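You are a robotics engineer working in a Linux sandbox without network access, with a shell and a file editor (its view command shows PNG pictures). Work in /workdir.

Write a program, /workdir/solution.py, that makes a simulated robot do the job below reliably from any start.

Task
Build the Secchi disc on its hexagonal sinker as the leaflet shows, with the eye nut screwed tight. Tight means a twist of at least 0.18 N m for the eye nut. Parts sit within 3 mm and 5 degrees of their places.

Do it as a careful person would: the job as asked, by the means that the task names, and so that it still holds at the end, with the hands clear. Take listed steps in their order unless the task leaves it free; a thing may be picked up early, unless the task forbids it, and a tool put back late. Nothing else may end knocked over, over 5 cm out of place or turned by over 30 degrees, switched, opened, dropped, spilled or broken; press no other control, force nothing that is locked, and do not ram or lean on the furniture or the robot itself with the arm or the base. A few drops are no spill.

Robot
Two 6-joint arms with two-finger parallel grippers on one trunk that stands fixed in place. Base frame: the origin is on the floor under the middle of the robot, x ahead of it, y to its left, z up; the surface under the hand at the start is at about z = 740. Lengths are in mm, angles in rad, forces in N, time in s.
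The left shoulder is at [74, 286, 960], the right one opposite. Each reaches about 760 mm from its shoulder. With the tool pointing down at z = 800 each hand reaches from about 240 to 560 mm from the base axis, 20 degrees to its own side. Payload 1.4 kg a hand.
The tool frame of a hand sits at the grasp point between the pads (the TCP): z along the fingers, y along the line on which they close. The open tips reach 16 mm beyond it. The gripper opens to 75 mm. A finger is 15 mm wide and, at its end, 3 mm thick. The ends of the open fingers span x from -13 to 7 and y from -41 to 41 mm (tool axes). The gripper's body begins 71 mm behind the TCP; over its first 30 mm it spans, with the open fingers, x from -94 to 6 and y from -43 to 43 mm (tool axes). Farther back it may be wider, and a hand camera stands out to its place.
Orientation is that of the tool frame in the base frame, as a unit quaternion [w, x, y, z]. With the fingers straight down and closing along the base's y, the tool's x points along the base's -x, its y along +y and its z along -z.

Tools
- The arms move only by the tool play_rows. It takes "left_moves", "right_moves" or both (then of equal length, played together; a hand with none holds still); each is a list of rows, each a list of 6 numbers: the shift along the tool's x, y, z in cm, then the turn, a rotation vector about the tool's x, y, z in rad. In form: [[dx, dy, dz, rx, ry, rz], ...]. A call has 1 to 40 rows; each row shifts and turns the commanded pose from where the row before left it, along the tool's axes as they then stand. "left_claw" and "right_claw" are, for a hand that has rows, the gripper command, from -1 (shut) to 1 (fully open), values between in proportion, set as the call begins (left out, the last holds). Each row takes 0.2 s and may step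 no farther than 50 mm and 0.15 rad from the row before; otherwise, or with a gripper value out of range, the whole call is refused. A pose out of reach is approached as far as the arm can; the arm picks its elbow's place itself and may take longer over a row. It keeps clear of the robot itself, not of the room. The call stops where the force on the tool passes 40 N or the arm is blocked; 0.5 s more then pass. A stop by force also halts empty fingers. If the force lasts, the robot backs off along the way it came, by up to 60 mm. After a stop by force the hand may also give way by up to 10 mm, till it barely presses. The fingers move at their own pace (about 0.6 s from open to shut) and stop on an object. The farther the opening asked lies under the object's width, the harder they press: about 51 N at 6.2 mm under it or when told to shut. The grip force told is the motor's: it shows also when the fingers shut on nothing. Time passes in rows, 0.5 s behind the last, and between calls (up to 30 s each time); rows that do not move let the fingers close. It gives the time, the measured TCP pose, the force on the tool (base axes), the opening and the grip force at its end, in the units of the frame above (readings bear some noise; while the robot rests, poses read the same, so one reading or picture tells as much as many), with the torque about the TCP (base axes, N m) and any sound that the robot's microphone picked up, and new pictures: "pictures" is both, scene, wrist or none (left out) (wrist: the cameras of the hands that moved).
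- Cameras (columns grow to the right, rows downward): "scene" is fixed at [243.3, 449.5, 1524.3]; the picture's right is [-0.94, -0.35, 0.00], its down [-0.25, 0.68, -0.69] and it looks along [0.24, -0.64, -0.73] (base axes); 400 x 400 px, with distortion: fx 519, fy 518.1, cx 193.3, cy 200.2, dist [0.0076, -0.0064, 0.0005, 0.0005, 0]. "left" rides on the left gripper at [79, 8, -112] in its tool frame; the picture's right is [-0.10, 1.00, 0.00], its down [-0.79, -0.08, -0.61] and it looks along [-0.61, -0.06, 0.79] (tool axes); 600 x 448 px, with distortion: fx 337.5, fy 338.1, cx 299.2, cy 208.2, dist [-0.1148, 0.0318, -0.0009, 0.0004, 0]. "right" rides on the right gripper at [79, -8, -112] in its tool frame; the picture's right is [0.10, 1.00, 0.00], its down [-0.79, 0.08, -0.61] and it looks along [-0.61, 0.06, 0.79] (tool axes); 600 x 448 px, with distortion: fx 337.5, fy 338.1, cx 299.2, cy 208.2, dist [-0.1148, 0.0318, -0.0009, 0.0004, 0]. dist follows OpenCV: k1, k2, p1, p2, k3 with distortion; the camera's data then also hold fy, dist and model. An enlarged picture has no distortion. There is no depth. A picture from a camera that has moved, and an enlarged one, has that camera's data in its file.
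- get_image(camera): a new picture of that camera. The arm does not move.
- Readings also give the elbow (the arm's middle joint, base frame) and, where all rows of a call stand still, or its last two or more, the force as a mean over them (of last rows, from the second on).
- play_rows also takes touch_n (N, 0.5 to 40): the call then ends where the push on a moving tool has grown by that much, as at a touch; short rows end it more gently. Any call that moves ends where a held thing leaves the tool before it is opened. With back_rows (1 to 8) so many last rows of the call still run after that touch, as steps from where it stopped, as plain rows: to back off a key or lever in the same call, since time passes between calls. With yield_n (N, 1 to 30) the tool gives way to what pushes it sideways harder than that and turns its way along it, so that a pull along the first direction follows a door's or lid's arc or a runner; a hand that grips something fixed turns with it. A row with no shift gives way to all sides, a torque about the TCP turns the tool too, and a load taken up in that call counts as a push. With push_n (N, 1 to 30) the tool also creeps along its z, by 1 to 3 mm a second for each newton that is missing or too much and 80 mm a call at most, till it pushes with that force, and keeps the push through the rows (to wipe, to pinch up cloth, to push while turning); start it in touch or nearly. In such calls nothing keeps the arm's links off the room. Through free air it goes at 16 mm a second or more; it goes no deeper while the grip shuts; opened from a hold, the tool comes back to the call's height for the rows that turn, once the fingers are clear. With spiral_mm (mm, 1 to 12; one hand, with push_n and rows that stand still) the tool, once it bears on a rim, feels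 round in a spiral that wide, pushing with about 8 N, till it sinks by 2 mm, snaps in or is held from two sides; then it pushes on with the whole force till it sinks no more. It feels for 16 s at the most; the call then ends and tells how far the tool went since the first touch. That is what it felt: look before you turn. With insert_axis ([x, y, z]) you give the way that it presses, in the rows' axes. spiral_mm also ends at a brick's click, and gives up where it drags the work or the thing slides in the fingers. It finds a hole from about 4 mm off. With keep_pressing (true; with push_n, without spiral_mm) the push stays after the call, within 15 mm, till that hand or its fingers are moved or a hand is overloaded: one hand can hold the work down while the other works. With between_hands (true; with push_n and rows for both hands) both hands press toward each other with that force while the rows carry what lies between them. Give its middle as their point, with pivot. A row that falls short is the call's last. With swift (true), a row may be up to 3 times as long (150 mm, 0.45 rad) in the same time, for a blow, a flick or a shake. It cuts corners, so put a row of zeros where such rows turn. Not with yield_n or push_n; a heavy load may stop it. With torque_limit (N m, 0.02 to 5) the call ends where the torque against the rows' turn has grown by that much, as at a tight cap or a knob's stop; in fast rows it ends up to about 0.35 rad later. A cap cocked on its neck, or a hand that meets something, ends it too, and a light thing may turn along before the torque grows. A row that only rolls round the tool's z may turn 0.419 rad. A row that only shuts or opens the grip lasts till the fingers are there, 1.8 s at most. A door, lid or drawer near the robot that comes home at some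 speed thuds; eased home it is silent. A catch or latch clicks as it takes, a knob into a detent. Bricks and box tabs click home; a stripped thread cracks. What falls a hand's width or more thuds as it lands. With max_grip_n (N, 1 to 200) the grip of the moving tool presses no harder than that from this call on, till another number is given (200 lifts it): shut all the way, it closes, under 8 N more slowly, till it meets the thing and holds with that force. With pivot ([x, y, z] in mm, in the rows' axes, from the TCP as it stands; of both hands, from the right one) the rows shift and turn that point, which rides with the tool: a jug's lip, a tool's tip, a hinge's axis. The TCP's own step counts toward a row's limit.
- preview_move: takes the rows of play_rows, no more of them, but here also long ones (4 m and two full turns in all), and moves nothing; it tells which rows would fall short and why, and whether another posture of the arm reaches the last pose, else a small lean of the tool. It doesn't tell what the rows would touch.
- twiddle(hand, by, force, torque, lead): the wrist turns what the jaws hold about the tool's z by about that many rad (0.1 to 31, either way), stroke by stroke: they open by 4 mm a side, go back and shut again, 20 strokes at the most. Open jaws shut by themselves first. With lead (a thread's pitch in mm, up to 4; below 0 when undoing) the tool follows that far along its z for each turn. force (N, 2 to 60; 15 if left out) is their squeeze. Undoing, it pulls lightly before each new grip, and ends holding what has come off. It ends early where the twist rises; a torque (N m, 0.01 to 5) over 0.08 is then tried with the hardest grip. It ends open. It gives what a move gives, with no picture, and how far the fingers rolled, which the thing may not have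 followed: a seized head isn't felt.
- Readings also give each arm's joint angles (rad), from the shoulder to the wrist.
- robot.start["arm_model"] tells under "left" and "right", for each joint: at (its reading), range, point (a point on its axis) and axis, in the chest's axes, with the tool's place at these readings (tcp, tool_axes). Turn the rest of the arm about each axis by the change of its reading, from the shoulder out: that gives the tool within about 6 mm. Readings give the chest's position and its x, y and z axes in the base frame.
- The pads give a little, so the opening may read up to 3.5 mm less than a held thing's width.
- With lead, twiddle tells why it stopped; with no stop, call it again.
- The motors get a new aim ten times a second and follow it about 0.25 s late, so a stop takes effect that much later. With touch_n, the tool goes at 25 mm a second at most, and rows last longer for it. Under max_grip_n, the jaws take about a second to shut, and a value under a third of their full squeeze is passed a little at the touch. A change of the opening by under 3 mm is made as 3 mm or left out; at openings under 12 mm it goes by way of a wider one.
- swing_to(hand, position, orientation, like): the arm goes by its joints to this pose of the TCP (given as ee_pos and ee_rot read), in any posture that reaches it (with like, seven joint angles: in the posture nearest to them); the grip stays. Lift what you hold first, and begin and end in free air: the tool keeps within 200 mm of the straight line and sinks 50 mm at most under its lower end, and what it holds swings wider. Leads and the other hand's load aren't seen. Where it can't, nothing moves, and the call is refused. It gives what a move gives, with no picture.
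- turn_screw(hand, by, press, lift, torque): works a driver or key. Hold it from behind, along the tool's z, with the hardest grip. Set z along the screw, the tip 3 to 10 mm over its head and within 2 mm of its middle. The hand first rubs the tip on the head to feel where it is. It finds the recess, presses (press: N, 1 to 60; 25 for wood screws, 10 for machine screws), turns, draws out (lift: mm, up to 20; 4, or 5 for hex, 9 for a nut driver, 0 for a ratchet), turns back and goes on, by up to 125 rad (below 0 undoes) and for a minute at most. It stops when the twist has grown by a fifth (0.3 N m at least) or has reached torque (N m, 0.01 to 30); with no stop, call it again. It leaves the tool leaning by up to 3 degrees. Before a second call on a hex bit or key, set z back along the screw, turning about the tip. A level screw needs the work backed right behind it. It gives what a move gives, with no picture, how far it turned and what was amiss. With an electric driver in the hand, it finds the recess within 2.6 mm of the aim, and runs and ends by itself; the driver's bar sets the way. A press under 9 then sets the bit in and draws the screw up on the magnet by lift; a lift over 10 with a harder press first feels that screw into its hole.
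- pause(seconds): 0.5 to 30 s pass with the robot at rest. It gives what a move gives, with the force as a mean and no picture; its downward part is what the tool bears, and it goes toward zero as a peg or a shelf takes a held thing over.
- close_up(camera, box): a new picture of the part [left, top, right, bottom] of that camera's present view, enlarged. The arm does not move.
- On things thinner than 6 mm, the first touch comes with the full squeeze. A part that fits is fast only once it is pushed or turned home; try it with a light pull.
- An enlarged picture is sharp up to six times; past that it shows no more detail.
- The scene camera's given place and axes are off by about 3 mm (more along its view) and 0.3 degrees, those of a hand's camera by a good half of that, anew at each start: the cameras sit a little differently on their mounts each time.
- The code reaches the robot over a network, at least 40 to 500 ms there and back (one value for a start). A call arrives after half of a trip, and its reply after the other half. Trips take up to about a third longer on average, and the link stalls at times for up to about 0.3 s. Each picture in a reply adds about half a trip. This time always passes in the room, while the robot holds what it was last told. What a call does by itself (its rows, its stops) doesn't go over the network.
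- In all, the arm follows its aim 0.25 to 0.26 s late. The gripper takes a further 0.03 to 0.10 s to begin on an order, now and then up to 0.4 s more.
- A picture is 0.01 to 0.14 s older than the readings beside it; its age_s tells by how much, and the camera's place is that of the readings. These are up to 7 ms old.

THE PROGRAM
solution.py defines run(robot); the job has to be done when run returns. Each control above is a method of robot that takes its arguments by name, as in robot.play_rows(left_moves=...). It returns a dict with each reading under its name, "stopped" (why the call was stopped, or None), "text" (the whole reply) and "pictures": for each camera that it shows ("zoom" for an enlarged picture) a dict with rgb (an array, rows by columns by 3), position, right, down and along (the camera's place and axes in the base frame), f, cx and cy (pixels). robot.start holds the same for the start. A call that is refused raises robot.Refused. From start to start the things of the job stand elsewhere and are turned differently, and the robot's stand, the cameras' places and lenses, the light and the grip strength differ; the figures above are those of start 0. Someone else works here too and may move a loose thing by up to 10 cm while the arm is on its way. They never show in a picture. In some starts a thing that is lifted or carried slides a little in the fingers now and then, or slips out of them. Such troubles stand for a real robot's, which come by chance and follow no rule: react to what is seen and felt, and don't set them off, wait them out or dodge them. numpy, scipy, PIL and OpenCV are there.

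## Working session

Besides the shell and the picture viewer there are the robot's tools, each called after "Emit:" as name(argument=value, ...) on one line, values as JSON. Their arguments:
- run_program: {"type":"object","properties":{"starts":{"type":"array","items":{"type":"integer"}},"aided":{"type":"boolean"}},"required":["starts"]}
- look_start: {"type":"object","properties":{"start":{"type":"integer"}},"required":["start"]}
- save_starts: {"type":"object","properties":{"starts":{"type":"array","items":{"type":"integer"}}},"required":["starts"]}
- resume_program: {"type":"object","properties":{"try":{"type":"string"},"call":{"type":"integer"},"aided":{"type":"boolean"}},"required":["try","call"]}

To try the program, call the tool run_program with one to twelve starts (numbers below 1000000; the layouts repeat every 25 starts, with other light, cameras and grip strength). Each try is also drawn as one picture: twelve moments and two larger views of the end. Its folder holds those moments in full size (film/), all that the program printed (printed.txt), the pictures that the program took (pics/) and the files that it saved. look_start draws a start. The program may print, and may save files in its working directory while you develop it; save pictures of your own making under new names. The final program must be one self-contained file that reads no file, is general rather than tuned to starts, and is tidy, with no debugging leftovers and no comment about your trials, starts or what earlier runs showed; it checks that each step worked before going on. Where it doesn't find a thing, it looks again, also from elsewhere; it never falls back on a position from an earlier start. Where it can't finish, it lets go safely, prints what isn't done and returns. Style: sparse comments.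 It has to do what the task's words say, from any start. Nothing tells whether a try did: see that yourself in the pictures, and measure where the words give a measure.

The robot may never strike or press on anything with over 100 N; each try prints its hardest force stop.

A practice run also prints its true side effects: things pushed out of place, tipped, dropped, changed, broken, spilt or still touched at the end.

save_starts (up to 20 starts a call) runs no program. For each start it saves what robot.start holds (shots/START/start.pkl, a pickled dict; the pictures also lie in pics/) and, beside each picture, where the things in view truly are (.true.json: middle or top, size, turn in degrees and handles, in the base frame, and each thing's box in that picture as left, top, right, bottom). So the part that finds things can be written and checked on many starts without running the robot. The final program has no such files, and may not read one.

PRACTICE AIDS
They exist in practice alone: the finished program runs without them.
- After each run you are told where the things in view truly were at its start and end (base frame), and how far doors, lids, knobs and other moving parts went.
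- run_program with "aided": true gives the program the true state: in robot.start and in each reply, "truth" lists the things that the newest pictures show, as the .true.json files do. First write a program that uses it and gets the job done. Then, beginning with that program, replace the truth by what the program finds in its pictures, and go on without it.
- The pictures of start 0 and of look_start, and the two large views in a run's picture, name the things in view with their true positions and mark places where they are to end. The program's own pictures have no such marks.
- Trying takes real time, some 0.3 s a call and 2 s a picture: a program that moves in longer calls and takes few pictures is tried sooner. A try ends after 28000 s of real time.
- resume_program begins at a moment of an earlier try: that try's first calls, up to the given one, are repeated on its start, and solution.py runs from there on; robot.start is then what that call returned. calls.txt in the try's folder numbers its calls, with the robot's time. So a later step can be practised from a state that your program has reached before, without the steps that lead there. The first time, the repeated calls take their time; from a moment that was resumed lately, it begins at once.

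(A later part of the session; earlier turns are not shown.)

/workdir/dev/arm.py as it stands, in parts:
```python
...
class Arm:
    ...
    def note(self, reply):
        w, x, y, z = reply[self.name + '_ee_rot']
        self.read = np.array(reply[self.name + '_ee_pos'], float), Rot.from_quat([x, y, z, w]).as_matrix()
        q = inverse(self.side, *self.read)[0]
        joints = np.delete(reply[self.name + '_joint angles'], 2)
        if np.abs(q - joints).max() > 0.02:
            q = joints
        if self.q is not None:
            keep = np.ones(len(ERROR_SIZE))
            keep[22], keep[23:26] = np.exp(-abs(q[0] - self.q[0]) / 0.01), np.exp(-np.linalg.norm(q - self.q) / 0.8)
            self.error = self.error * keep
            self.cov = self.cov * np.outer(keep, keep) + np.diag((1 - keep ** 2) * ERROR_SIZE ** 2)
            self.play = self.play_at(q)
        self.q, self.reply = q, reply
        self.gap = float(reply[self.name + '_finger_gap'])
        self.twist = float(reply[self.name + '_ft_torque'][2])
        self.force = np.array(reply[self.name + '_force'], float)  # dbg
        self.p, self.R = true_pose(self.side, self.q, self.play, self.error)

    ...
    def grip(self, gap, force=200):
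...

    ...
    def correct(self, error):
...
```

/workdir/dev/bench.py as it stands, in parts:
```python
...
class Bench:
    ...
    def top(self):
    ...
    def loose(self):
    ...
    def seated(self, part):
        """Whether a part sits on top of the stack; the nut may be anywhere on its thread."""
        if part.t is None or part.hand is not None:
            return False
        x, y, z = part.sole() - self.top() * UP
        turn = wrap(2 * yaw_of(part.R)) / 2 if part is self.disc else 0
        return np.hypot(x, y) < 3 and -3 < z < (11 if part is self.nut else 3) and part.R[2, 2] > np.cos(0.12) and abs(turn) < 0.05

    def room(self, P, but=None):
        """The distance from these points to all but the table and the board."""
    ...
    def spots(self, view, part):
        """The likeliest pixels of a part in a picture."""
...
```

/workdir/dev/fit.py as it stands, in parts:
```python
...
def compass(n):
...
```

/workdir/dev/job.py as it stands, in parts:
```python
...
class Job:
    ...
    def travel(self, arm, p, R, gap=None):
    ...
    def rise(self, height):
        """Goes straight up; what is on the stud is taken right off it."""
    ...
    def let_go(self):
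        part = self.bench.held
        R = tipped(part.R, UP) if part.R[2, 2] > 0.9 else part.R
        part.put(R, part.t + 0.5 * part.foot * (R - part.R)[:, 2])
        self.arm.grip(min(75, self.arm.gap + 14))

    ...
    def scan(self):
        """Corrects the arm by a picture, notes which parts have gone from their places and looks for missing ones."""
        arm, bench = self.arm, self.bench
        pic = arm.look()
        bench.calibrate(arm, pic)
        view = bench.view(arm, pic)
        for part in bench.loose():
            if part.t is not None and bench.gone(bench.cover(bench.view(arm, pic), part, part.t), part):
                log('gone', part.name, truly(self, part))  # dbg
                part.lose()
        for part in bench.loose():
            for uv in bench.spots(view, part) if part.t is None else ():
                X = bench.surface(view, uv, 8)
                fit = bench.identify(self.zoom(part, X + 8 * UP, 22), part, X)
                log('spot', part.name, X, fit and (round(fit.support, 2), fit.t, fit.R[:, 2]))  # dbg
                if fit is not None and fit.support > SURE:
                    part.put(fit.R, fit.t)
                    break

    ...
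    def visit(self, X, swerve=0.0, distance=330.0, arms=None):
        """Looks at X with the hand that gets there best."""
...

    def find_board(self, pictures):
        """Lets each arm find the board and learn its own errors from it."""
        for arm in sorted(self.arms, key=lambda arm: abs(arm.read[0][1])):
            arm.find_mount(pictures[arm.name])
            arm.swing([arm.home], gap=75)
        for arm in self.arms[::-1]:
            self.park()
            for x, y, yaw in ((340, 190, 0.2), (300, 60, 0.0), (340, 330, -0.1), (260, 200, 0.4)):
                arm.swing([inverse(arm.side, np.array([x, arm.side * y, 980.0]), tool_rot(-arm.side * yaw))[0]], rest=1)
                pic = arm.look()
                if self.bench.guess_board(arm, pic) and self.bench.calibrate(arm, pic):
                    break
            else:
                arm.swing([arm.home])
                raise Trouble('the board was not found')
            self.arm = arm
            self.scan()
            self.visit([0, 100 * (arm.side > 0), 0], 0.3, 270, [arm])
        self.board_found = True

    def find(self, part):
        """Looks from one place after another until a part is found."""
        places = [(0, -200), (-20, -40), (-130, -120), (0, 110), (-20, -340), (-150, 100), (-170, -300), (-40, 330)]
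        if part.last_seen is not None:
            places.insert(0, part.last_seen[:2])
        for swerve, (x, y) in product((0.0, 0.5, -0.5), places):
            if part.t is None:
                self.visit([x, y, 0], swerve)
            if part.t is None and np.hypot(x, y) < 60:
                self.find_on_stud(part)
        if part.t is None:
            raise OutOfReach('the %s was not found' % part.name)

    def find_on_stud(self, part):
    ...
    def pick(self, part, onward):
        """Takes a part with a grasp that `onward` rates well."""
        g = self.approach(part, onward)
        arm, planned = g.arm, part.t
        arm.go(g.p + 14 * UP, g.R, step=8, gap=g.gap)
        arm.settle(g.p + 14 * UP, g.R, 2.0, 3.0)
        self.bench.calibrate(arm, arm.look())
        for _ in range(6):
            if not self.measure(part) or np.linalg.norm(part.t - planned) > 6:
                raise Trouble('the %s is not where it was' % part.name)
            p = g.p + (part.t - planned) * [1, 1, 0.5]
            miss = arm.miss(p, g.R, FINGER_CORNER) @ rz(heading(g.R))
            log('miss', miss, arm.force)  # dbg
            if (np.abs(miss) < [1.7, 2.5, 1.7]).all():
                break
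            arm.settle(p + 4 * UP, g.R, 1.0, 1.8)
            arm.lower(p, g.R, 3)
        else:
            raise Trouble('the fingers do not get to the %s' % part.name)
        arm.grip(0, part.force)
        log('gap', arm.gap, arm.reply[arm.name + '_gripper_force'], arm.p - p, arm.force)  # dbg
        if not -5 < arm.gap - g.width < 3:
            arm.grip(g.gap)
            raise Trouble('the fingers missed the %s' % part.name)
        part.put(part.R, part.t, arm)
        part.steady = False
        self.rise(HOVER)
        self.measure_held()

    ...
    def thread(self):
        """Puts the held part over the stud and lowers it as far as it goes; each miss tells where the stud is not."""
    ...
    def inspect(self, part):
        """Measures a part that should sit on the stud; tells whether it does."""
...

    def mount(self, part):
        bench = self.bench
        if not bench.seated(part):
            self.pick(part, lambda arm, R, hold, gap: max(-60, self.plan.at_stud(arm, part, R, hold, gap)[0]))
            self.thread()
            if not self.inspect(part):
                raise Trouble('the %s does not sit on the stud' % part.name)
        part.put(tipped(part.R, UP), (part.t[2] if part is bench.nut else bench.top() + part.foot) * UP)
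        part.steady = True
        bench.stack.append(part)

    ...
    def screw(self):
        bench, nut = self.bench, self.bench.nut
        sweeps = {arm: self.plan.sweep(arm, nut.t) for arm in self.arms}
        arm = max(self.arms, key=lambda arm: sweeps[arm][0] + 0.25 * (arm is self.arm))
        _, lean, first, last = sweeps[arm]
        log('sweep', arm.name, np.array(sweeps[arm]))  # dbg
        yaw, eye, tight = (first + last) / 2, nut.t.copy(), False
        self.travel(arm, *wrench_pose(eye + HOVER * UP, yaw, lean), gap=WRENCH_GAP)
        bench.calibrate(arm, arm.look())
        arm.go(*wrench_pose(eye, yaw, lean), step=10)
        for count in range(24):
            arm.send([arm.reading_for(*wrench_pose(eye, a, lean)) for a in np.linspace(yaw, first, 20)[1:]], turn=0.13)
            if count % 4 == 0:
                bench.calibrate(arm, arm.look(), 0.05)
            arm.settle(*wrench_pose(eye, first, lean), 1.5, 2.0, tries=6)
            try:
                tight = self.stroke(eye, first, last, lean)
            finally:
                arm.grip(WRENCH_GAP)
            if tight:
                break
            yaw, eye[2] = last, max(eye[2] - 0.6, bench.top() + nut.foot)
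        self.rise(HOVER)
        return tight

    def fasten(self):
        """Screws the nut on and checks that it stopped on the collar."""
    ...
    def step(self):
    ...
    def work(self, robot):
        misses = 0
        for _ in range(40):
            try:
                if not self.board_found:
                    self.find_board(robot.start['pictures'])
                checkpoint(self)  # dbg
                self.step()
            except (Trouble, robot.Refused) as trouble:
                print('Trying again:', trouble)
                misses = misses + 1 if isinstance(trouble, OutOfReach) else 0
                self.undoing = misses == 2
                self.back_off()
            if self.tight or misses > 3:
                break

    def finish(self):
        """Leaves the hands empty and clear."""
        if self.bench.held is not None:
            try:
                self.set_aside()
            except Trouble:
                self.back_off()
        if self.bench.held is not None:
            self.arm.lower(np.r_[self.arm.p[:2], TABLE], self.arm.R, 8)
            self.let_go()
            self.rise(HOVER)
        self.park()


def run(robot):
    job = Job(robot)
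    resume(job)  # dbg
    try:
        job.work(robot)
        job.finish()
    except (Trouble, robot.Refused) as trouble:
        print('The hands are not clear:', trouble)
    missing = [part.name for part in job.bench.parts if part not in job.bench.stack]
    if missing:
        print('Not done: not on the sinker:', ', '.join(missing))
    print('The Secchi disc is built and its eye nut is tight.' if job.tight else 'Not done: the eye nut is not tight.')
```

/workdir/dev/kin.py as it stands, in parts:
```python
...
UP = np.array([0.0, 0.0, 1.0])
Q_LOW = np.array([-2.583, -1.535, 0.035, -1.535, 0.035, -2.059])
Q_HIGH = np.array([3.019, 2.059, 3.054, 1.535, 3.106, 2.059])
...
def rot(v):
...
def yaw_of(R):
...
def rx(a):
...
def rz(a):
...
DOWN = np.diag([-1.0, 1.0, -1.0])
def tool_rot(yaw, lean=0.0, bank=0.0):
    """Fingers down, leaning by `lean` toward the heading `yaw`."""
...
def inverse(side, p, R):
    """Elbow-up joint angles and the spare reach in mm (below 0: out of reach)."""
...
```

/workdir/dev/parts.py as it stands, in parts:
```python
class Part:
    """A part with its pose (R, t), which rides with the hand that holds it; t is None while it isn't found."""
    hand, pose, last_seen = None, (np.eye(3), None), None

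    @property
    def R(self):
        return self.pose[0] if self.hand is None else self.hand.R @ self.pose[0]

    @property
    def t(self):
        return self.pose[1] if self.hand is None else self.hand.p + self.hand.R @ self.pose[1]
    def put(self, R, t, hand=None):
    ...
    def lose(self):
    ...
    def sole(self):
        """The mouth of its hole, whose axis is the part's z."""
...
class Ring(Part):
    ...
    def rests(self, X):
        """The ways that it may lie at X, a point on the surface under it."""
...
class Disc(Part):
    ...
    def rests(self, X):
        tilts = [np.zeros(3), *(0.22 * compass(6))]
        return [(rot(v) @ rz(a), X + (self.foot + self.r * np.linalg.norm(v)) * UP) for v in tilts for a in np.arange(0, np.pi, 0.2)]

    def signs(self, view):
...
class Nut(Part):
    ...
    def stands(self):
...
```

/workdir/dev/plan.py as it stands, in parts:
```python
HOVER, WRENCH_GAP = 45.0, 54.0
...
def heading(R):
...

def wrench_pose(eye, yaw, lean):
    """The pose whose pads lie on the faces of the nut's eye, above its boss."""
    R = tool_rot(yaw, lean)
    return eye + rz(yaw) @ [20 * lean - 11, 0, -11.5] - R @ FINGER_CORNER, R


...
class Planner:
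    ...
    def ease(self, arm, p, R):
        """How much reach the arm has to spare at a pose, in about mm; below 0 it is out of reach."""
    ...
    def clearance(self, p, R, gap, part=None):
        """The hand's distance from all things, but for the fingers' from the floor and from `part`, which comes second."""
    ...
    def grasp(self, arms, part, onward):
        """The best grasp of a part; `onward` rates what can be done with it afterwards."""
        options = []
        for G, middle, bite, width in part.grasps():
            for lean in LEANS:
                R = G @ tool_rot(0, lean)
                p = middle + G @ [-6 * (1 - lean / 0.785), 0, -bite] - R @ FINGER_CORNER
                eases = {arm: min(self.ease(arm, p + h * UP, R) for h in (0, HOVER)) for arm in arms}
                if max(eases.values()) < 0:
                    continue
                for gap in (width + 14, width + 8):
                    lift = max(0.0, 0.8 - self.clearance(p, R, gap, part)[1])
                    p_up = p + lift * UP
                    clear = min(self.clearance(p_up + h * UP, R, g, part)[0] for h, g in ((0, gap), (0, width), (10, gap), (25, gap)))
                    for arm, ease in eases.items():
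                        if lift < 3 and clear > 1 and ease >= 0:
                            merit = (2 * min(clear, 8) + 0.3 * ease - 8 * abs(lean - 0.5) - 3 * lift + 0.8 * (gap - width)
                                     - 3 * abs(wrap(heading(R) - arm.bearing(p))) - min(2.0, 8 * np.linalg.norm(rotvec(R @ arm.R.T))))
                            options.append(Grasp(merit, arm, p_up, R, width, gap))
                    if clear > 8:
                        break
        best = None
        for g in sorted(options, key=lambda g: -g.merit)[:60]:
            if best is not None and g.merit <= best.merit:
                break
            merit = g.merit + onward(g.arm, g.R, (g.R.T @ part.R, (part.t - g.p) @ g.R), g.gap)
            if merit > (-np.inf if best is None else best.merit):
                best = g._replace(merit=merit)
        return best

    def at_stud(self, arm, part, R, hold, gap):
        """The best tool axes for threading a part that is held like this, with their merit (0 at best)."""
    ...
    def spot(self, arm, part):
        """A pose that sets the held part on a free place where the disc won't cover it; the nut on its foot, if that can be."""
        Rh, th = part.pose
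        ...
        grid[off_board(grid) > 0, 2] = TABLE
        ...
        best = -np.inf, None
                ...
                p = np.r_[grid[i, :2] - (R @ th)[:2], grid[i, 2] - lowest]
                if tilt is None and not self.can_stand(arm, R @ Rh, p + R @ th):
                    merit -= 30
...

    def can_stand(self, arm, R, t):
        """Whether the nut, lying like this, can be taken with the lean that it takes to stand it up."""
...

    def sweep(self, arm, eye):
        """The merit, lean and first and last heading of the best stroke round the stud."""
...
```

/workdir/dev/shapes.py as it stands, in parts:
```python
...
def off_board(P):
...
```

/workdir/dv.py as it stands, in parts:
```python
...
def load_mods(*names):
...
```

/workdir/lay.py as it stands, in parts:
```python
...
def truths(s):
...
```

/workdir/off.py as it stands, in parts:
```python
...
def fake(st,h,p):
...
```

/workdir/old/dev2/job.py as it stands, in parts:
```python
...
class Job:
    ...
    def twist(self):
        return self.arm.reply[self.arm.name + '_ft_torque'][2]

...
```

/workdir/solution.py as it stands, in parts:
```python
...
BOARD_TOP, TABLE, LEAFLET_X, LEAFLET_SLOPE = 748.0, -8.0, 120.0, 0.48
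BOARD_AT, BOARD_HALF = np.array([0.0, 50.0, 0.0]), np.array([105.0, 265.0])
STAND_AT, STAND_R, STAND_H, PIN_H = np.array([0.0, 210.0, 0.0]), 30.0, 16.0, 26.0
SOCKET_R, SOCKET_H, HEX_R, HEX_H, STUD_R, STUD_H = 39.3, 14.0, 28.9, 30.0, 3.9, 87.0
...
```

```bash
cd /workdir && python3 - <<'E'
def sub(f,a,b):
    s=open(f).read(); assert s.count(a)==1,(f,a,s.count(a)); open(f,'w').write(s.replace(a,b))
f='dev/job.py'
sub(f,"part.t + 0.5 * part.foot * (R - part.R)[:, 2])","part.sole() + part.foot * R[:, 2])")
sub(f,'''        for part in bench.loose():
            for uv in bench.spots(view, part) if part.t is None else ():''','''        for part in bench.loose():
            if part.t is None and part.last_seen is not None and np.linalg.norm(part.last_seen[:2]) < 70:
                self.find_on_stud(part)
            for uv in bench.spots(view, part) if part.t is None else ():''')
sub(f,'''            if part.t is None:
                self.visit([x, y, 0], swerve)
            if part.t is None and np.hypot(x, y) < 60:
                self.find_on_stud(part)
''','''            if part.t is None:
                self.visit([x, y, 0], swerve)
''')
sub(f,'''            finally:
                arm.grip(WRENCH_GAP)
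            if tight:
                break
            yaw, eye[2] = last, max(eye[2] - 0.6, bench.top() + nut.foot)
        self.rise(HOVER)
        return tight
''','''            finally:
                arm.grip(WRENCH_GAP)
            yaw, eye[2] = last, max(eye[2] - 0.6, bench.top() + nut.foot)
            nut.put(rz(heading(arm.R)), eye.copy())
            if tight:
                break
        self.rise(HOVER)
        return tight
''')
sub(f,'''        finally:
            bench.stack.remove(nut)
            nut.lose()
        self.find(nut)
        if not self.inspect(nut):''','''        except Trouble:
            nut.lose()
            raise
        finally:
            bench.stack.remove(nut)
        if not self.inspect(nut):''')
sub(f,'''                self.step()
            except''','''                self.step()
                misses = 0
            except''')
sub(f,"yaw, eye, tight = (first + last) / 2, nut.t.copy(), False","yaw, eye = (first + last) / 2, nut.t.copy()")
sub('dev/plan.py',"[:60]:","[:150]:")
f='dev/bench.py'
sub(f,'''        """Whether a part sits on top of the stack; the nut may be anywhere on its thread."""
        if part.t is None or part.hand is not None:
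            return False
        x, y, z = part.sole() - self.top() * UP
''','''        """Whether a part sits on top of the stack; the nut may be anywhere on its thread."""
        if part.t is None or part.hand is not None:
            return False
        x, y, z = part.sole() - self.top() * UP
        if part is self.nut and part.steady:
            return np.hypot(x, y) < 10 and z > -10
''')
f='dev/parts.py'
sub(f,"hand, pose, last_seen = None, (np.eye(3), None), None","hand, pose, last_seen, steady = None, (np.eye(3), None), None, False")
sub(f,'''        tilts = [np.zeros(3), *(0.22 * compass(6))]
        return [(rot(v) @ rz(a), X + (self.foot + self.r * np.linalg.norm(v)) * UP) for v in tilts for a in np.arange(0, np.pi, 0.2)]
''','''        ways = [(np.zeros(3), 0), (np.zeros(3), STAND_H)] + [(0.22 * e, 0.22 * self.r) for e in compass(6)]
        return [(rot(v) @ rz(a), X + (self.foot + z) * UP) for v, z in ways for a in np.arange(0, np.pi, 0.2)]
''')
E
cat > fake.py <<'E'
# planner/logic test with a perfect fake robot, no pictures.  fake.py [-v] [-j seed] layouts
import sys,time,types,traceback
from lay import *
g=load_mods('kin','cam','fit','shapes','parts','arm','bench','plan','job');globals().update(g)
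V='-v' in sys.argv; JIT='-j' in sys.argv; OUT=[]
def lg(*a):
    if V and a[0] not in('down','turn','stroke','miss'): print('   ',*a)
    if a[0]=='grasp': lg.g='%s:%s m%.0f h%.1f l%.2f'%(a[1][:3],a[2][0],a[3],a[5],a[6])
    if a[0]=='gap': OUT.append(lg.g)
    if a[0]=='aside': OUT.append('>%d,%d t%.0f'%(*a[2][:2],np.degrees(np.arccos(min(1,a[3][2])))))
    if a[0]=='sweep': OUT.append('sweep %s l%.2f %.0f'%(a[1][0],a[2][1],np.degrees(a[2][2]-a[2][3])))
    if a[0]=='travel' and a[3]<5: OUT.append('free%.0f'%a[3])
g.update(log=lg,truly=lambda *a:'',keep=lambda *a:0,checkpoint=lambda *a:0,print=lambda *a:OUT.append('!! '+' '.join(map(str,a))) if 'is built' not in a[0] else 0)
class Fake:
    class Refused(Exception): pass
    def __init__(s):
        s.st={h:[np.array([250,430.*k,980]),DOWN.copy(),75.] for h,k in(('left',1),('right',-1))};s.tw=0;s.n=0;s.start=s.reply()
    def reply(s):
        r={'stopped':None,'pictures':{}}
        for h,(p,R,gap) in s.st.items():
            x,y,z,w=Rot.from_matrix(R).as_quat();q,sp=inverse(1 if h=='left' else -1,p,R)
            if sp<0 or (q<Q_LOW).any() or (q>Q_HIGH).any(): OUT.append('REACH')
            r.update({h+'_ee_pos':p,h+'_ee_rot':[w,x,y,z],h+'_joint angles':np.insert(q,2,0),h+'_finger_gap':gap,h+'_force':[0,0,0],h+'_ft_torque':[0,0,s.tw],h+'_gripper_force':0})
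        return r
    def play_rows(s,**k):
        s.n+=1
        for h,st in s.st.items():
            for row in k.get(h+'_moves',[]):
                assert np.linalg.norm(row[:3])<=5 and np.linalg.norm(row[3:])<=.15
                st[0]=st[0]+10*st[1]@row[:3];st[1]=st[1]@rot(row[3:])
            if h+'_claw' in k:
                c=(k[h+'_claw']+1)*37.5;B=s.job.bench
                if c==0:
                    if len(B.stack)==5: c=7;s.k=getattr(s,'k',0)+1;s.tw=.6*(B.nut.t[2]<106.1)
                    elif B.held: c=st[2]
                    else: c=s.g.width-1
                st[2]=c
        return s.reply()
def one(n):
    T,S=truths(n);rb=Fake();OUT.clear();t0=time.time();rng=np.random.default_rng(n)
    class J(Job):
        def scan(s):
            for p in s.bench.loose():
                if p.t is None: p.put(*p.was)
        def measure(s,p): return True
        def approach(s,*a):
            a[0].was=a[0].pose;rb.g=Job.approach(s,*a);return rb.g
        def measure_held(s): pass
        def let_go(s):
            p=s.bench.held;Job.let_go(s)
            if p is s.bench.nut and p.stands() and np.linalg.norm(p.t[:2])>20: p.put(p.R,np.r_[p.t[:2],31+(TABLE if off_board(p.t)>0 else 0)])
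    def res(job):
        rb.job=job;B=job.bench;B.calibrate=lambda *a:True;job.board_found=True
        for a in job.arms: a.look=lambda:None;a.correct(np.r_[a.error[:26],S[0],S[1],0])
        for t in T:
            c=t['centre']-S;R=np.eye(3)
            if 'nut' in t['name']: R=rz(np.radians(t['yaw']))@rx(np.radians(t['tilt']));B.nut.put(R,c+6.5*R[:,2])
            elif t['name'].split()[-1] in('cushion','collar'):
                if t['tilt']:
                    e=np.abs(c[:2]-BOARD_AT[:2])-BOARD_HALF;o=np.zeros(3);i=e.argmax();o[i]=np.sign((c-BOARD_AT)[i]);R=rot(np.cross(UP,o)*np.radians(t['tilt']))
                (B.collar if 'collar' in t['name'] else next(k for k in B.cushions if k.t is None)).put(R,c)
        if JIT:
            for p in B.parts[1:]:
                for _ in range(50):
                    X=p.t+np.r_[rng.uniform(-70,70,2),0];X[2]=TABLE if off_board(X)>0 else 0
                    if B.room(X+10*UP,p)>p.size+8 and abs(off_board(X))>p.size and np.linalg.norm(X-STAND_AT)>124:
                        R,t=p.rests(X)[rng.integers(36) if p is B.nut else 0];p.put(R,t);break
        return True
    g['Job']=J;g['resume']=res
    try: run(rb)
    except Exception: OUT.append(traceback.format_exc())
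    o=[k for i,k in enumerate(OUT) if i==0 or k!=OUT[i-1]]
    print(n,S[:2],rb.job.tight,'%.0fs'%(time.time()-t0),' | '.join(o),flush=True)
for n in [int(a) for a in sys.argv[1:] if a.isdigit()] or range(25): one(n)
E
export OMP_NUM_THREADS=1 OPENBLAS_NUM_THREADS=1; (python3 fake.py $(seq 0 12) > f1.txt &  python3 fake.py $(seq 13 24) > f2.txt; wait); cat f1.txt f2.txt
```

```text
0 [ 492. -120.] True 8s cus:r m42 h-0.1 l0.50 | cus:r m42 h-0.0 l0.50 | >-165,-80 t0 | dis:r m40 h-0.0 l0.75 | cus:r m42 h0.0 l0.50 | col:r m42 h-0.0 l0.50 | eye:r m29 h-0.8 l0.63 | >-190,-155 t18 | eye:r m38 h1.4 l0.50 | sweep r l0.45 138
1 [492. -20.] True 8s cus:r m42 h-0.1 l0.50 | eye:r m2 h0.4 l0.50 | >-190,-55 t104 | dis:l m41 h0.1 l0.63 | cus:r m42 h-0.1 l0.50 | col:r m42 h0.1 l0.50 | eye:l m33 h0.2 l0.75 | >-190,-54 t11 | eye:l m33 h-1.7 l0.50 | sweep l l0.65 138
2 [492. -70.] True 7s cus:r m42 h-0.0 l0.50 | cus:r m42 h-0.1 l0.50 | >-40,-155 t0 | dis:l m40 h0.0 l0.75 | cus:r m42 h0.0 l0.50 | col:r m42 h0.1 l0.50 | eye:r m22 h-0.8 l0.75 | >-65,-304 t16 | eye:r m38 h1.6 l0.50 | sweep r l0.45 138
3 [492.  30.] True 8s cus:l m42 h0.0 l0.50 | eye:r m5 h0.8 l0.50 | >-190,-30 t104 | dis:l m42 h-0.0 l0.50 | cus:l m42 h-0.0 l0.50 | col:r m41 h0.0 l0.63 | eye:r m30 h1.2 l0.75 | >-190,-30 t11 | eye:r m30 h1.7 l0.50 | sweep r l0.65 133
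4 [492. -20.] True 7s cus:r m42 h-0.1 l0.50 | dis:l m41 h0.1 l0.63 | cus:r m42 h-0.0 l0.50 | col:r m39 h1.0 l0.82 | eye:r m6 h-0.9 l0.50 | >-90,-305 t104 | eye:r m29 h1.5 l0.75 | >-90,-304 t11 | eye:r m38 h-1.4 l0.50 | sweep r l0.45 138
5 [542.  30.] True 9s cus:l m35 h-0.9 l0.63 | cus:l m42 h0.2 l0.50 | >-165,-79 t0 | dis:l m41 h-0.1 l0.63 | cus:l m41 h-0.0 l0.63 | col:r m36 h-1.3 l0.43 | eye:r m9 h-0.4 l0.75 | >-15,-304 t104 | eye:r m29 h-1.5 l0.75 | >-40,-304 t11 | eye:r m36 h1.5 l0.75 | sweep l l0.85 138
6 [ 542. -120.] True 7s cus:r m42 h-0.0 l0.50 | col:r m41 h-0.0 l0.83 | >-165,-55 t0 | eye:l m12 h-0.5 l0.63 | >-190,70 t18 | dis:r m36 h0.0 l0.75 | cus:r m42 h-0.0 l0.50 | col:r m42 h0.0 l0.50 | eye:r m42 h-0.1 l0.50 | sweep r l0.45 138
7 [492. -20.] True 9s cus:r m42 h0.0 l0.50 | col:r m39 h0.5 l0.63 | >-165,94 t0 | dis:l m41 h0.1 l0.63 | cus:r m35 h-0.1 l0.81 | col:r m42 h0.0 l0.50 | eye:r m26 h1.1 l0.75 | >-90,-304 t21 | eye:r m38 h-1.4 l0.50 | sweep r l0.45 138
8 [ 492. -120.] True 6s cus:r m40 h0.9 l0.50 | dis:r m40 h-0.0 l0.75 | cus:r m38 h-0.8 l0.50 | col:r m42 h0.1 l0.50 | eye:r m30 h-0.6 l0.75 | >-190,-205 t0 | eye:r m39 h1.0 l0.50 | sweep r l0.45 138
9 [542.  30.] True 8s cus:r m40 h-0.0 l0.75 | col:l m38 h-1.0 l0.50 | >-165,95 t0 | dis:l m41 h-0.1 l0.63 | cus:r m37 h-1.1 l0.48 | col:l m41 h-0.0 l0.63 | eye:r m31 h1.1 l0.75 | >-190,-130 t11 | eye:l m40 h-0.2 l0.63 | sweep l l0.85 138
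10 [492. -70.] True 8s cus:r m42 h0.0 l0.50 | col:r m42 h0.0 l0.50 | >-165,69 t0 | dis:l m40 h0.0 l0.75 | cus:r m42 h-0.1 l0.50 | col:r m42 h0.0 l0.50 | eye:r m33 h0.5 l0.75 | >-90,-304 t11 | eye:r m38 h-1.4 l0.50 | sweep r l0.45 138
11 [492.  30.] True 9s cus:l m42 h-0.1 l0.50 | cus:r m42 h0.1 l0.50 | >-40,-155 t0 | dis:l m42 h-0.0 l0.50 | cus:r m41 h-0.0 l0.63 | col:r m38 h-1.1 l0.39 | eye:r m-4 h0.4 l0.50 | >34,-280 t104 | eye:r m29 h1.5 l0.75 | >9,-304 t11 | eye:r m37 h1.5 l0.63 | sweep r l0.65 133
12 [492.  80.] True 8s cus:r m36 h-1.2 l0.48 | eye:l m11 h0.4 l0.50 | >-190,-54 t104 | dis:l m42 h0.0 l0.50 | cus:l m40 h0.0 l0.75 | col:l m42 h-0.0 l0.50 | eye:l m22 h-1.2 l0.75 | >-190,-54 t16 | eye:l m38 h-1.5 l0.50 | sweep l l0.45 138
13 [ 492. -120.] True 8s cus:r m42 h0.1 l0.50 | col:l m41 h-0.2 l0.50 | >-165,70 t0 | dis:r m40 h-0.0 l0.75 | cus:r m42 h-0.0 l0.50 | col:r m42 h0.1 l0.50 | eye:r m33 h-0.5 l0.75 | >-15,-304 t11 | eye:r m38 h1.5 l0.50 | sweep r l0.45 138
14 [492. -20.] True 7s cus:r m42 h0.1 l0.50 | dis:l m41 h0.1 l0.63 | cus:r m42 h0.0 l0.50 | col:r m42 h-0.1 l0.50 | eye:r m34 h0.0 l0.75 | >9,-304 t11 | eye:r m38 h1.5 l0.50 | sweep r l0.45 138
15 [492. -70.] True 8s cus:r m42 h0.0 l0.50 | cus:l m42 h0.0 l0.50 | >-165,-54 t0 | dis:l m40 h0.0 l0.75 | cus:r m42 h-0.0 l0.50 | col:r m42 h0.1 l0.50 | eye:r m8 h1.3 l0.50 | >-65,-304 t104 | eye:r m26 h1.6 l0.63 | >-90,-304 t18 | eye:r m38 h-1.4 l0.50 | sweep r l0.45 138
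16 [492. -20.] True 9s cus:r m42 h-0.0 l0.50 | cus:r m42 h-0.1 l0.50 | >-165,94 t0 | eye:r m29 h1.6 l0.75 | >-190,-130 t11 | dis:l m41 h0.1 l0.63 | cus:r m42 h0.0 l0.50 | col:r m42 h-0.1 l0.50 | eye:l m41 h-0.1 l0.63 | sweep l l0.65 138
17 [492. -70.] True 8s cus:r m40 h0.6 l0.50 | dis:l m40 h0.0 l0.75 | cus:r m40 h-0.4 l0.75 | col:r m40 h-0.7 l0.50 | eye:r m10 h0.6 l0.50 | >-90,-304 t104 | eye:r m29 h-1.5 l0.75 | >-90,-304 t11 | eye:r m38 h-1.4 l0.50 | sweep r l0.45 138
18 [542. -70.] True 9s cus:r m42 h-0.1 l0.50 | cus:r m41 h0.1 l0.72 | >-165,-55 t0 | col:r m41 h0.2 l0.50 | >-40,-155 t0 | dis:l m36 h-0.2 l0.75 | cus:r m42 h0.0 l0.50 | col:r m42 h0.2 l0.50 | eye:r m22 h0.8 l0.75 | >-190,-205 t18 | eye:r m38 h1.2 l0.63 | sweep r l0.55 133
19 [492.  30.] True 7s cus:r m41 h0.0 l0.63 | dis:l m42 h-0.0 l0.50 | cus:r m41 h0.0 l0.63 | col:r m37 h-1.1 l0.36 | eye:r m8 h1.3 l0.50 | >-90,-305 t104 | eye:r m26 h1.6 l0.63 | >-90,-304 t18 | eye:r m37 h-1.4 l0.63 | sweep r l0.65 133
20 [542.  30.] True 7s cus:r m40 h-0.1 l0.75 | dis:l m41 h-0.1 l0.63 | cus:r m39 h0.5 l0.75 | col:l m36 h0.4 l0.84 | eye:r m11 h-0.3 l0.50 | >-40,-304 t104 | eye:r m29 h-1.5 l0.75 | >-40,-304 t11 | eye:r m36 h1.5 l0.75 | sweep l l0.85 138
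21 [492. -70.] True 8s cus:r m42 h-0.1 l0.50 | col:l m42 h-0.0 l0.50 | >-165,45 t0 | eye:l m34 h-0.2 l0.75 | >-190,-54 t11 | dis:l m40 h0.0 l0.75 | cus:r m40 h-0.2 l0.84 | col:r m42 h0.1 l0.50 | eye:r m-23 h-0.5 l0.00 | !! Trying again: the eye nut cannot be brought to the stud as it is held | >-190,-55 t0 | eye:r m40 h0.0 l0.35 | sweep r l0.45 138
22 [492.  80.] True 8s cus:l m41 h-0.5 l0.50 | cus:l m42 h-0.0 l0.50 | >-165,-29 t0 | dis:l m42 h0.0 l0.50 | cus:l m42 h-0.0 l0.50 | col:r m40 h-0.0 l0.75 | eye:r m22 h1.5 l0.75 | >-190,-205 t11 | eye:l m40 h-0.8 l0.50 | sweep l l0.45 138
23 [592. -20.] True 6s cus:r m40 h-0.0 l0.75 | eye:r m11 h0.5 l0.50 | >-190,-55 t104 | dis:l m33 h-0.3 l0.75 | cus:r m40 h-0.1 l0.75 | col:r m40 h0.0 l0.75 | eye:l m34 h-0.0 l0.75 | >-190,-54 t11 | eye:r m38 h-0.2 l0.75 | sweep r l1.15 124
24 [492. -20.] True 7s cus:r m42 h0.0 l0.50 | eye:r m11 h0.5 l0.50 | >-90,-305 t104 | dis:l m41 h0.1 l0.63 | cus:r m39 h1.0 l0.50 | col:r m42 h-0.0 l0.50 | eye:r m29 h1.5 l0.75 | >-90,-304 t11 | eye:r m38 h-1.4 l0.50 | sweep r l0.45 138
```

```bash
cd /workdir && python3 - <<'E'
def sub(f,a,b):
    s=open(f).read(); assert s.count(a)==1,(f,a,s.count(a)); open(f,'w').write(s.replace(a,b))
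f='dev/plan.py'
s=open(f).read()
i=s.index("    def can_stand(self");j=s.index("    def sweep(self")
s=s[:i]+'''    def can_retake(self, arm, R, t):
        """Whether the nut, set down like this, can be taken with the lean that its next move needs."""
        if R[2, 2] > 0.9:
            tools = [tool_rot(yaw_of(R) + a, 0.55) for a in (-np.pi / 2, np.pi / 2)]
        else:
            tools = [tool_rot(np.arctan2(-R[1, 2], -R[0, 2]), 0.72)]
        poses = [(t - tool @ [1.5, 0, 12], tool) for tool in tools]
        return any(self.ease(arm, *pose) > 20 and self.clearance(*pose, 50)[0] > 8 for pose in poses)

'''+s[j:]
open(f,'w').write(s)
sub(f,"if tilt is None and not self.can_stand(arm, R @ Rh, p + R @ th):","if part is self.bench.nut and not self.can_retake(arm, R @ Rh, p + R @ th):")
f='dev/job.py'
sub(f,'''    def mount(self, part):
        bench = self.bench
        if not bench.seated(part):
            self.pick(part, lambda arm, R, hold, gap: max(-60, self.plan.at_stud(arm, part, R, hold, gap)[0]))
''','''    def rehearse(self, part, onward):
        """Corrects the empty arm where it will thread a part that hides the board from its camera."""
        g = self.plan.grasp(self.arms, part, onward)
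        R = g and self.plan.at_stud(g.arm, part, g.R, hold_of(part, g), g.gap)[1]
        for height in (50, 15) if R is not None else ():
            self.travel(g.arm, (STUD_H + height) * UP - R @ (part.sole() - g.p) @ g.R.T.T if False else (STUD_H + height) * UP - R @ g.R.T @ (part.sole() - g.p), R, 75)
            self.scan()

    def mount(self, part):
        bench = self.bench

        def onward(arm, R, hold, gap):
            return max(-60, self.plan.at_stud(arm, part, R, hold, gap)[0])
        if not bench.seated(part):
            if part is bench.disc:
                self.rehearse(part, onward)
            self.pick(part, onward)
''')
sub(f,"(STUD_H + height) * UP - R @ (part.sole() - g.p) @ g.R.T.T if False else ","")
sub(f,'''        for height in (50, 15) if R is not None else ():
            self.travel(g.arm, (STUD_H + height) * UP - R @ g.R.T @ (part.sole() - g.p), R, 75)
            self.scan()
''','''        if R is not None:
            p = STUD_H * UP - R @ g.R.T @ (part.sole() - g.p)
            for height in (60, 15):
                self.travel(g.arm, p + height * UP, R, 75)
                self.scan()
''')
f='dev/plan.py'
sub(f,"onward(g.arm, g.R, (g.R.T @ part.R, (part.t - g.p) @ g.R), g.gap)","onward(g.arm, g.R, hold_of(part, g), g.gap)")
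sub(f,"def wrench_pose(",'''def hold_of(part, grasp):
    """The part's pose in the axes of the hand that takes it like this."""
    return grasp.R.T @ part.R, (part.t - grasp.p) @ grasp.R


def wrench_pose(''')
E
export OMP_NUM_THREADS=1 OPENBLAS_NUM_THREADS=1; (python3 fake.py $(seq 0 12) > f1.txt &  python3 fake.py $(seq 13 24) > f2.txt; wait); cat f1.txt f2.txt | sed 's/cus:[^|]*| //g; s/col:[^|]*| //g'
```

```text
0 [ 492. -120.] True 8s >-165,-80 t0 | dis:r m40 h-0.0 l0.75 | eye:r m29 h-0.8 l0.63 | >-190,-155 t18 | eye:r m38 h1.4 l0.50 | sweep r l0.45 138
1 [492. -20.] True 7s eye:r m2 h0.4 l0.50 | >-190,-55 t104 | dis:l m41 h0.1 l0.63 | eye:l m33 h0.2 l0.75 | >-190,-54 t11 | eye:l m33 h-1.7 l0.50 | sweep l l0.65 138
2 [492. -70.] True 8s >-40,-155 t0 | dis:l m40 h0.0 l0.75 | eye:r m22 h-0.8 l0.75 | >-65,-304 t16 | eye:r m38 h1.6 l0.50 | sweep r l0.45 138
3 [492.  30.] True 7s eye:r m5 h0.8 l0.50 | >-190,-30 t104 | dis:l m42 h-0.0 l0.50 | eye:r m30 h1.2 l0.75 | >-190,-30 t11 | eye:r m30 h1.7 l0.50 | sweep r l0.65 133
4 [492. -20.] True 7s dis:l m41 h0.1 l0.63 | eye:r m6 h-0.9 l0.50 | >-90,-305 t104 | eye:r m29 h1.5 l0.75 | >-90,-304 t11 | eye:r m38 h-1.4 l0.50 | sweep r l0.45 138
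5 [542.  30.] True 9s >-165,-79 t0 | dis:l m41 h-0.1 l0.63 | eye:r m9 h-0.4 l0.75 | >-15,-304 t104 | eye:r m29 h-1.5 l0.75 | >-40,-304 t11 | eye:r m36 h1.5 l0.75 | sweep l l0.85 138
6 [ 542. -120.] True 7s >-165,-55 t0 | eye:l m12 h-0.5 l0.63 | >-190,70 t18 | dis:r m36 h0.0 l0.75 | eye:r m42 h-0.1 l0.50 | sweep r l0.45 138
7 [492. -20.] True 8s >-165,94 t0 | dis:l m41 h0.1 l0.63 | eye:r m26 h1.1 l0.75 | >-90,-304 t21 | eye:r m38 h-1.4 l0.50 | sweep r l0.45 138
8 [ 492. -120.] True 6s dis:r m40 h-0.0 l0.75 | eye:r m30 h-0.6 l0.75 | >-190,-205 t0 | eye:r m39 h1.0 l0.50 | sweep r l0.45 138
9 [542.  30.] True 8s >-165,95 t0 | dis:l m41 h-0.1 l0.63 | eye:r m31 h1.1 l0.75 | >-190,-130 t11 | eye:l m40 h-0.2 l0.63 | sweep l l0.85 138
10 [492. -70.] True 8s >-165,69 t0 | dis:l m40 h0.0 l0.75 | eye:r m33 h0.5 l0.75 | >-90,-304 t11 | eye:r m38 h-1.4 l0.50 | sweep r l0.45 138
11 [492.  30.] True 8s >-40,-155 t0 | dis:l m42 h-0.0 l0.50 | eye:r m-4 h0.4 l0.50 | >34,-280 t104 | eye:r m29 h1.5 l0.75 | >9,-304 t11 | eye:r m37 h1.5 l0.63 | sweep r l0.65 133
12 [492.  80.] True 7s eye:l m11 h0.4 l0.50 | >-190,-54 t104 | dis:l m42 h0.0 l0.50 | eye:l m22 h-1.2 l0.75 | >-190,-54 t16 | eye:l m38 h-1.5 l0.50 | sweep l l0.45 138
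13 [ 492. -120.] True 8s >-165,70 t0 | dis:r m40 h-0.0 l0.75 | eye:r m33 h-0.5 l0.75 | >-15,-304 t11 | eye:r m38 h1.5 l0.50 | sweep r l0.45 138
14 [492. -20.] True 6s dis:l m41 h0.1 l0.63 | eye:r m34 h0.0 l0.75 | >9,-304 t11 | eye:r m38 h1.5 l0.50 | sweep r l0.45 138
15 [492. -70.] True 8s >-165,-54 t0 | dis:l m40 h0.0 l0.75 | eye:r m8 h1.3 l0.50 | >-65,-304 t104 | eye:r m26 h1.6 l0.63 | >-90,-304 t18 | eye:r m38 h-1.4 l0.50 | sweep r l0.45 138
16 [492. -20.] True 8s >-165,94 t0 | eye:r m29 h1.6 l0.75 | >-190,-130 t11 | dis:l m41 h0.1 l0.63 | eye:l m41 h-0.1 l0.63 | sweep l l0.65 138
17 [492. -70.] True 8s dis:l m40 h0.0 l0.75 | eye:r m10 h0.6 l0.50 | >-90,-304 t104 | eye:r m29 h-1.5 l0.75 | >-90,-304 t11 | eye:r m38 h-1.4 l0.50 | sweep r l0.45 138
18 [542. -70.] True 8s >-165,-55 t0 | >-40,-155 t0 | dis:l m36 h-0.2 l0.75 | eye:r m22 h0.8 l0.75 | >-190,-205 t18 | eye:r m38 h1.2 l0.63 | sweep r l0.55 133
19 [492.  30.] True 7s dis:l m42 h-0.0 l0.50 | eye:r m8 h1.3 l0.50 | >-90,-305 t104 | eye:r m26 h1.6 l0.63 | >-90,-304 t18 | eye:r m37 h-1.4 l0.63 | sweep r l0.65 133
20 [542.  30.] True 7s dis:l m41 h-0.1 l0.63 | eye:r m11 h-0.3 l0.50 | >-40,-304 t104 | eye:r m29 h-1.5 l0.75 | >-40,-304 t11 | eye:r m36 h1.5 l0.75 | sweep l l0.85 138
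21 [492. -70.] True 8s >-165,45 t0 | eye:l m34 h-0.2 l0.75 | >-190,195 t11 | dis:l m40 h0.0 l0.75 | eye:r m42 h0.1 l0.50 | sweep r l0.45 138
22 [492.  80.] True 8s >-165,-29 t0 | dis:l m42 h0.0 l0.50 | eye:r m22 h1.5 l0.75 | >-190,-205 t11 | eye:l m40 h-0.8 l0.50 | sweep l l0.45 138
23 [592. -20.] True 6s eye:r m11 h0.5 l0.50 | >-190,-55 t104 | dis:l m33 h-0.3 l0.75 | eye:l m34 h-0.0 l0.75 | >-190,-54 t11 | eye:r m38 h-0.2 l0.75 | sweep r l1.15 124
24 [492. -20.] True 7s eye:r m11 h0.5 l0.50 | >-90,-305 t104 | dis:l m41 h0.1 l0.63 | eye:r m29 h1.5 l0.75 | >-90,-304 t11 | eye:r m38 h-1.4 l0.50 | sweep r l0.45 138
```

```bash
cd /workdir && cat mk.sh && wc -l dev/*.py
```

```text
#!/bin/bash
# mk.sh -> dev build ;  mk.sh resume RUNDIR CALL -> dev build with a checkpoint ; mk.sh final -> stripped build
cd /workdir
M="kin cam fit shapes parts arm bench plan job"
if [ "$1" = final ]; then for m in $M; do cat dev/$m.py; done | grep -v '# dbg$' > solution.py
else for m in $M dbg; do cat dev/$m.py; done > solution.py; fi
if [ "$1" = resume ]; then python3 -c "
import pickle,base64;print('RESUME =',base64.b64encode(pickle.load(open('runs/$2/ck.pkl','rb'))[$3]))" >> solution.py; fi
python3 -c "import ast;ast.parse(open('solution.py').read())"
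  211 dev/arm.py
  194 dev/bench.py
   69 dev/cam.py
   68 dev/dbg.py
  157 dev/fit.py
  462 dev/job.py
   98 dev/kin.py
  144 dev/parts.py
  204 dev/plan.py
  101 dev/shapes.py
 1708 total
```

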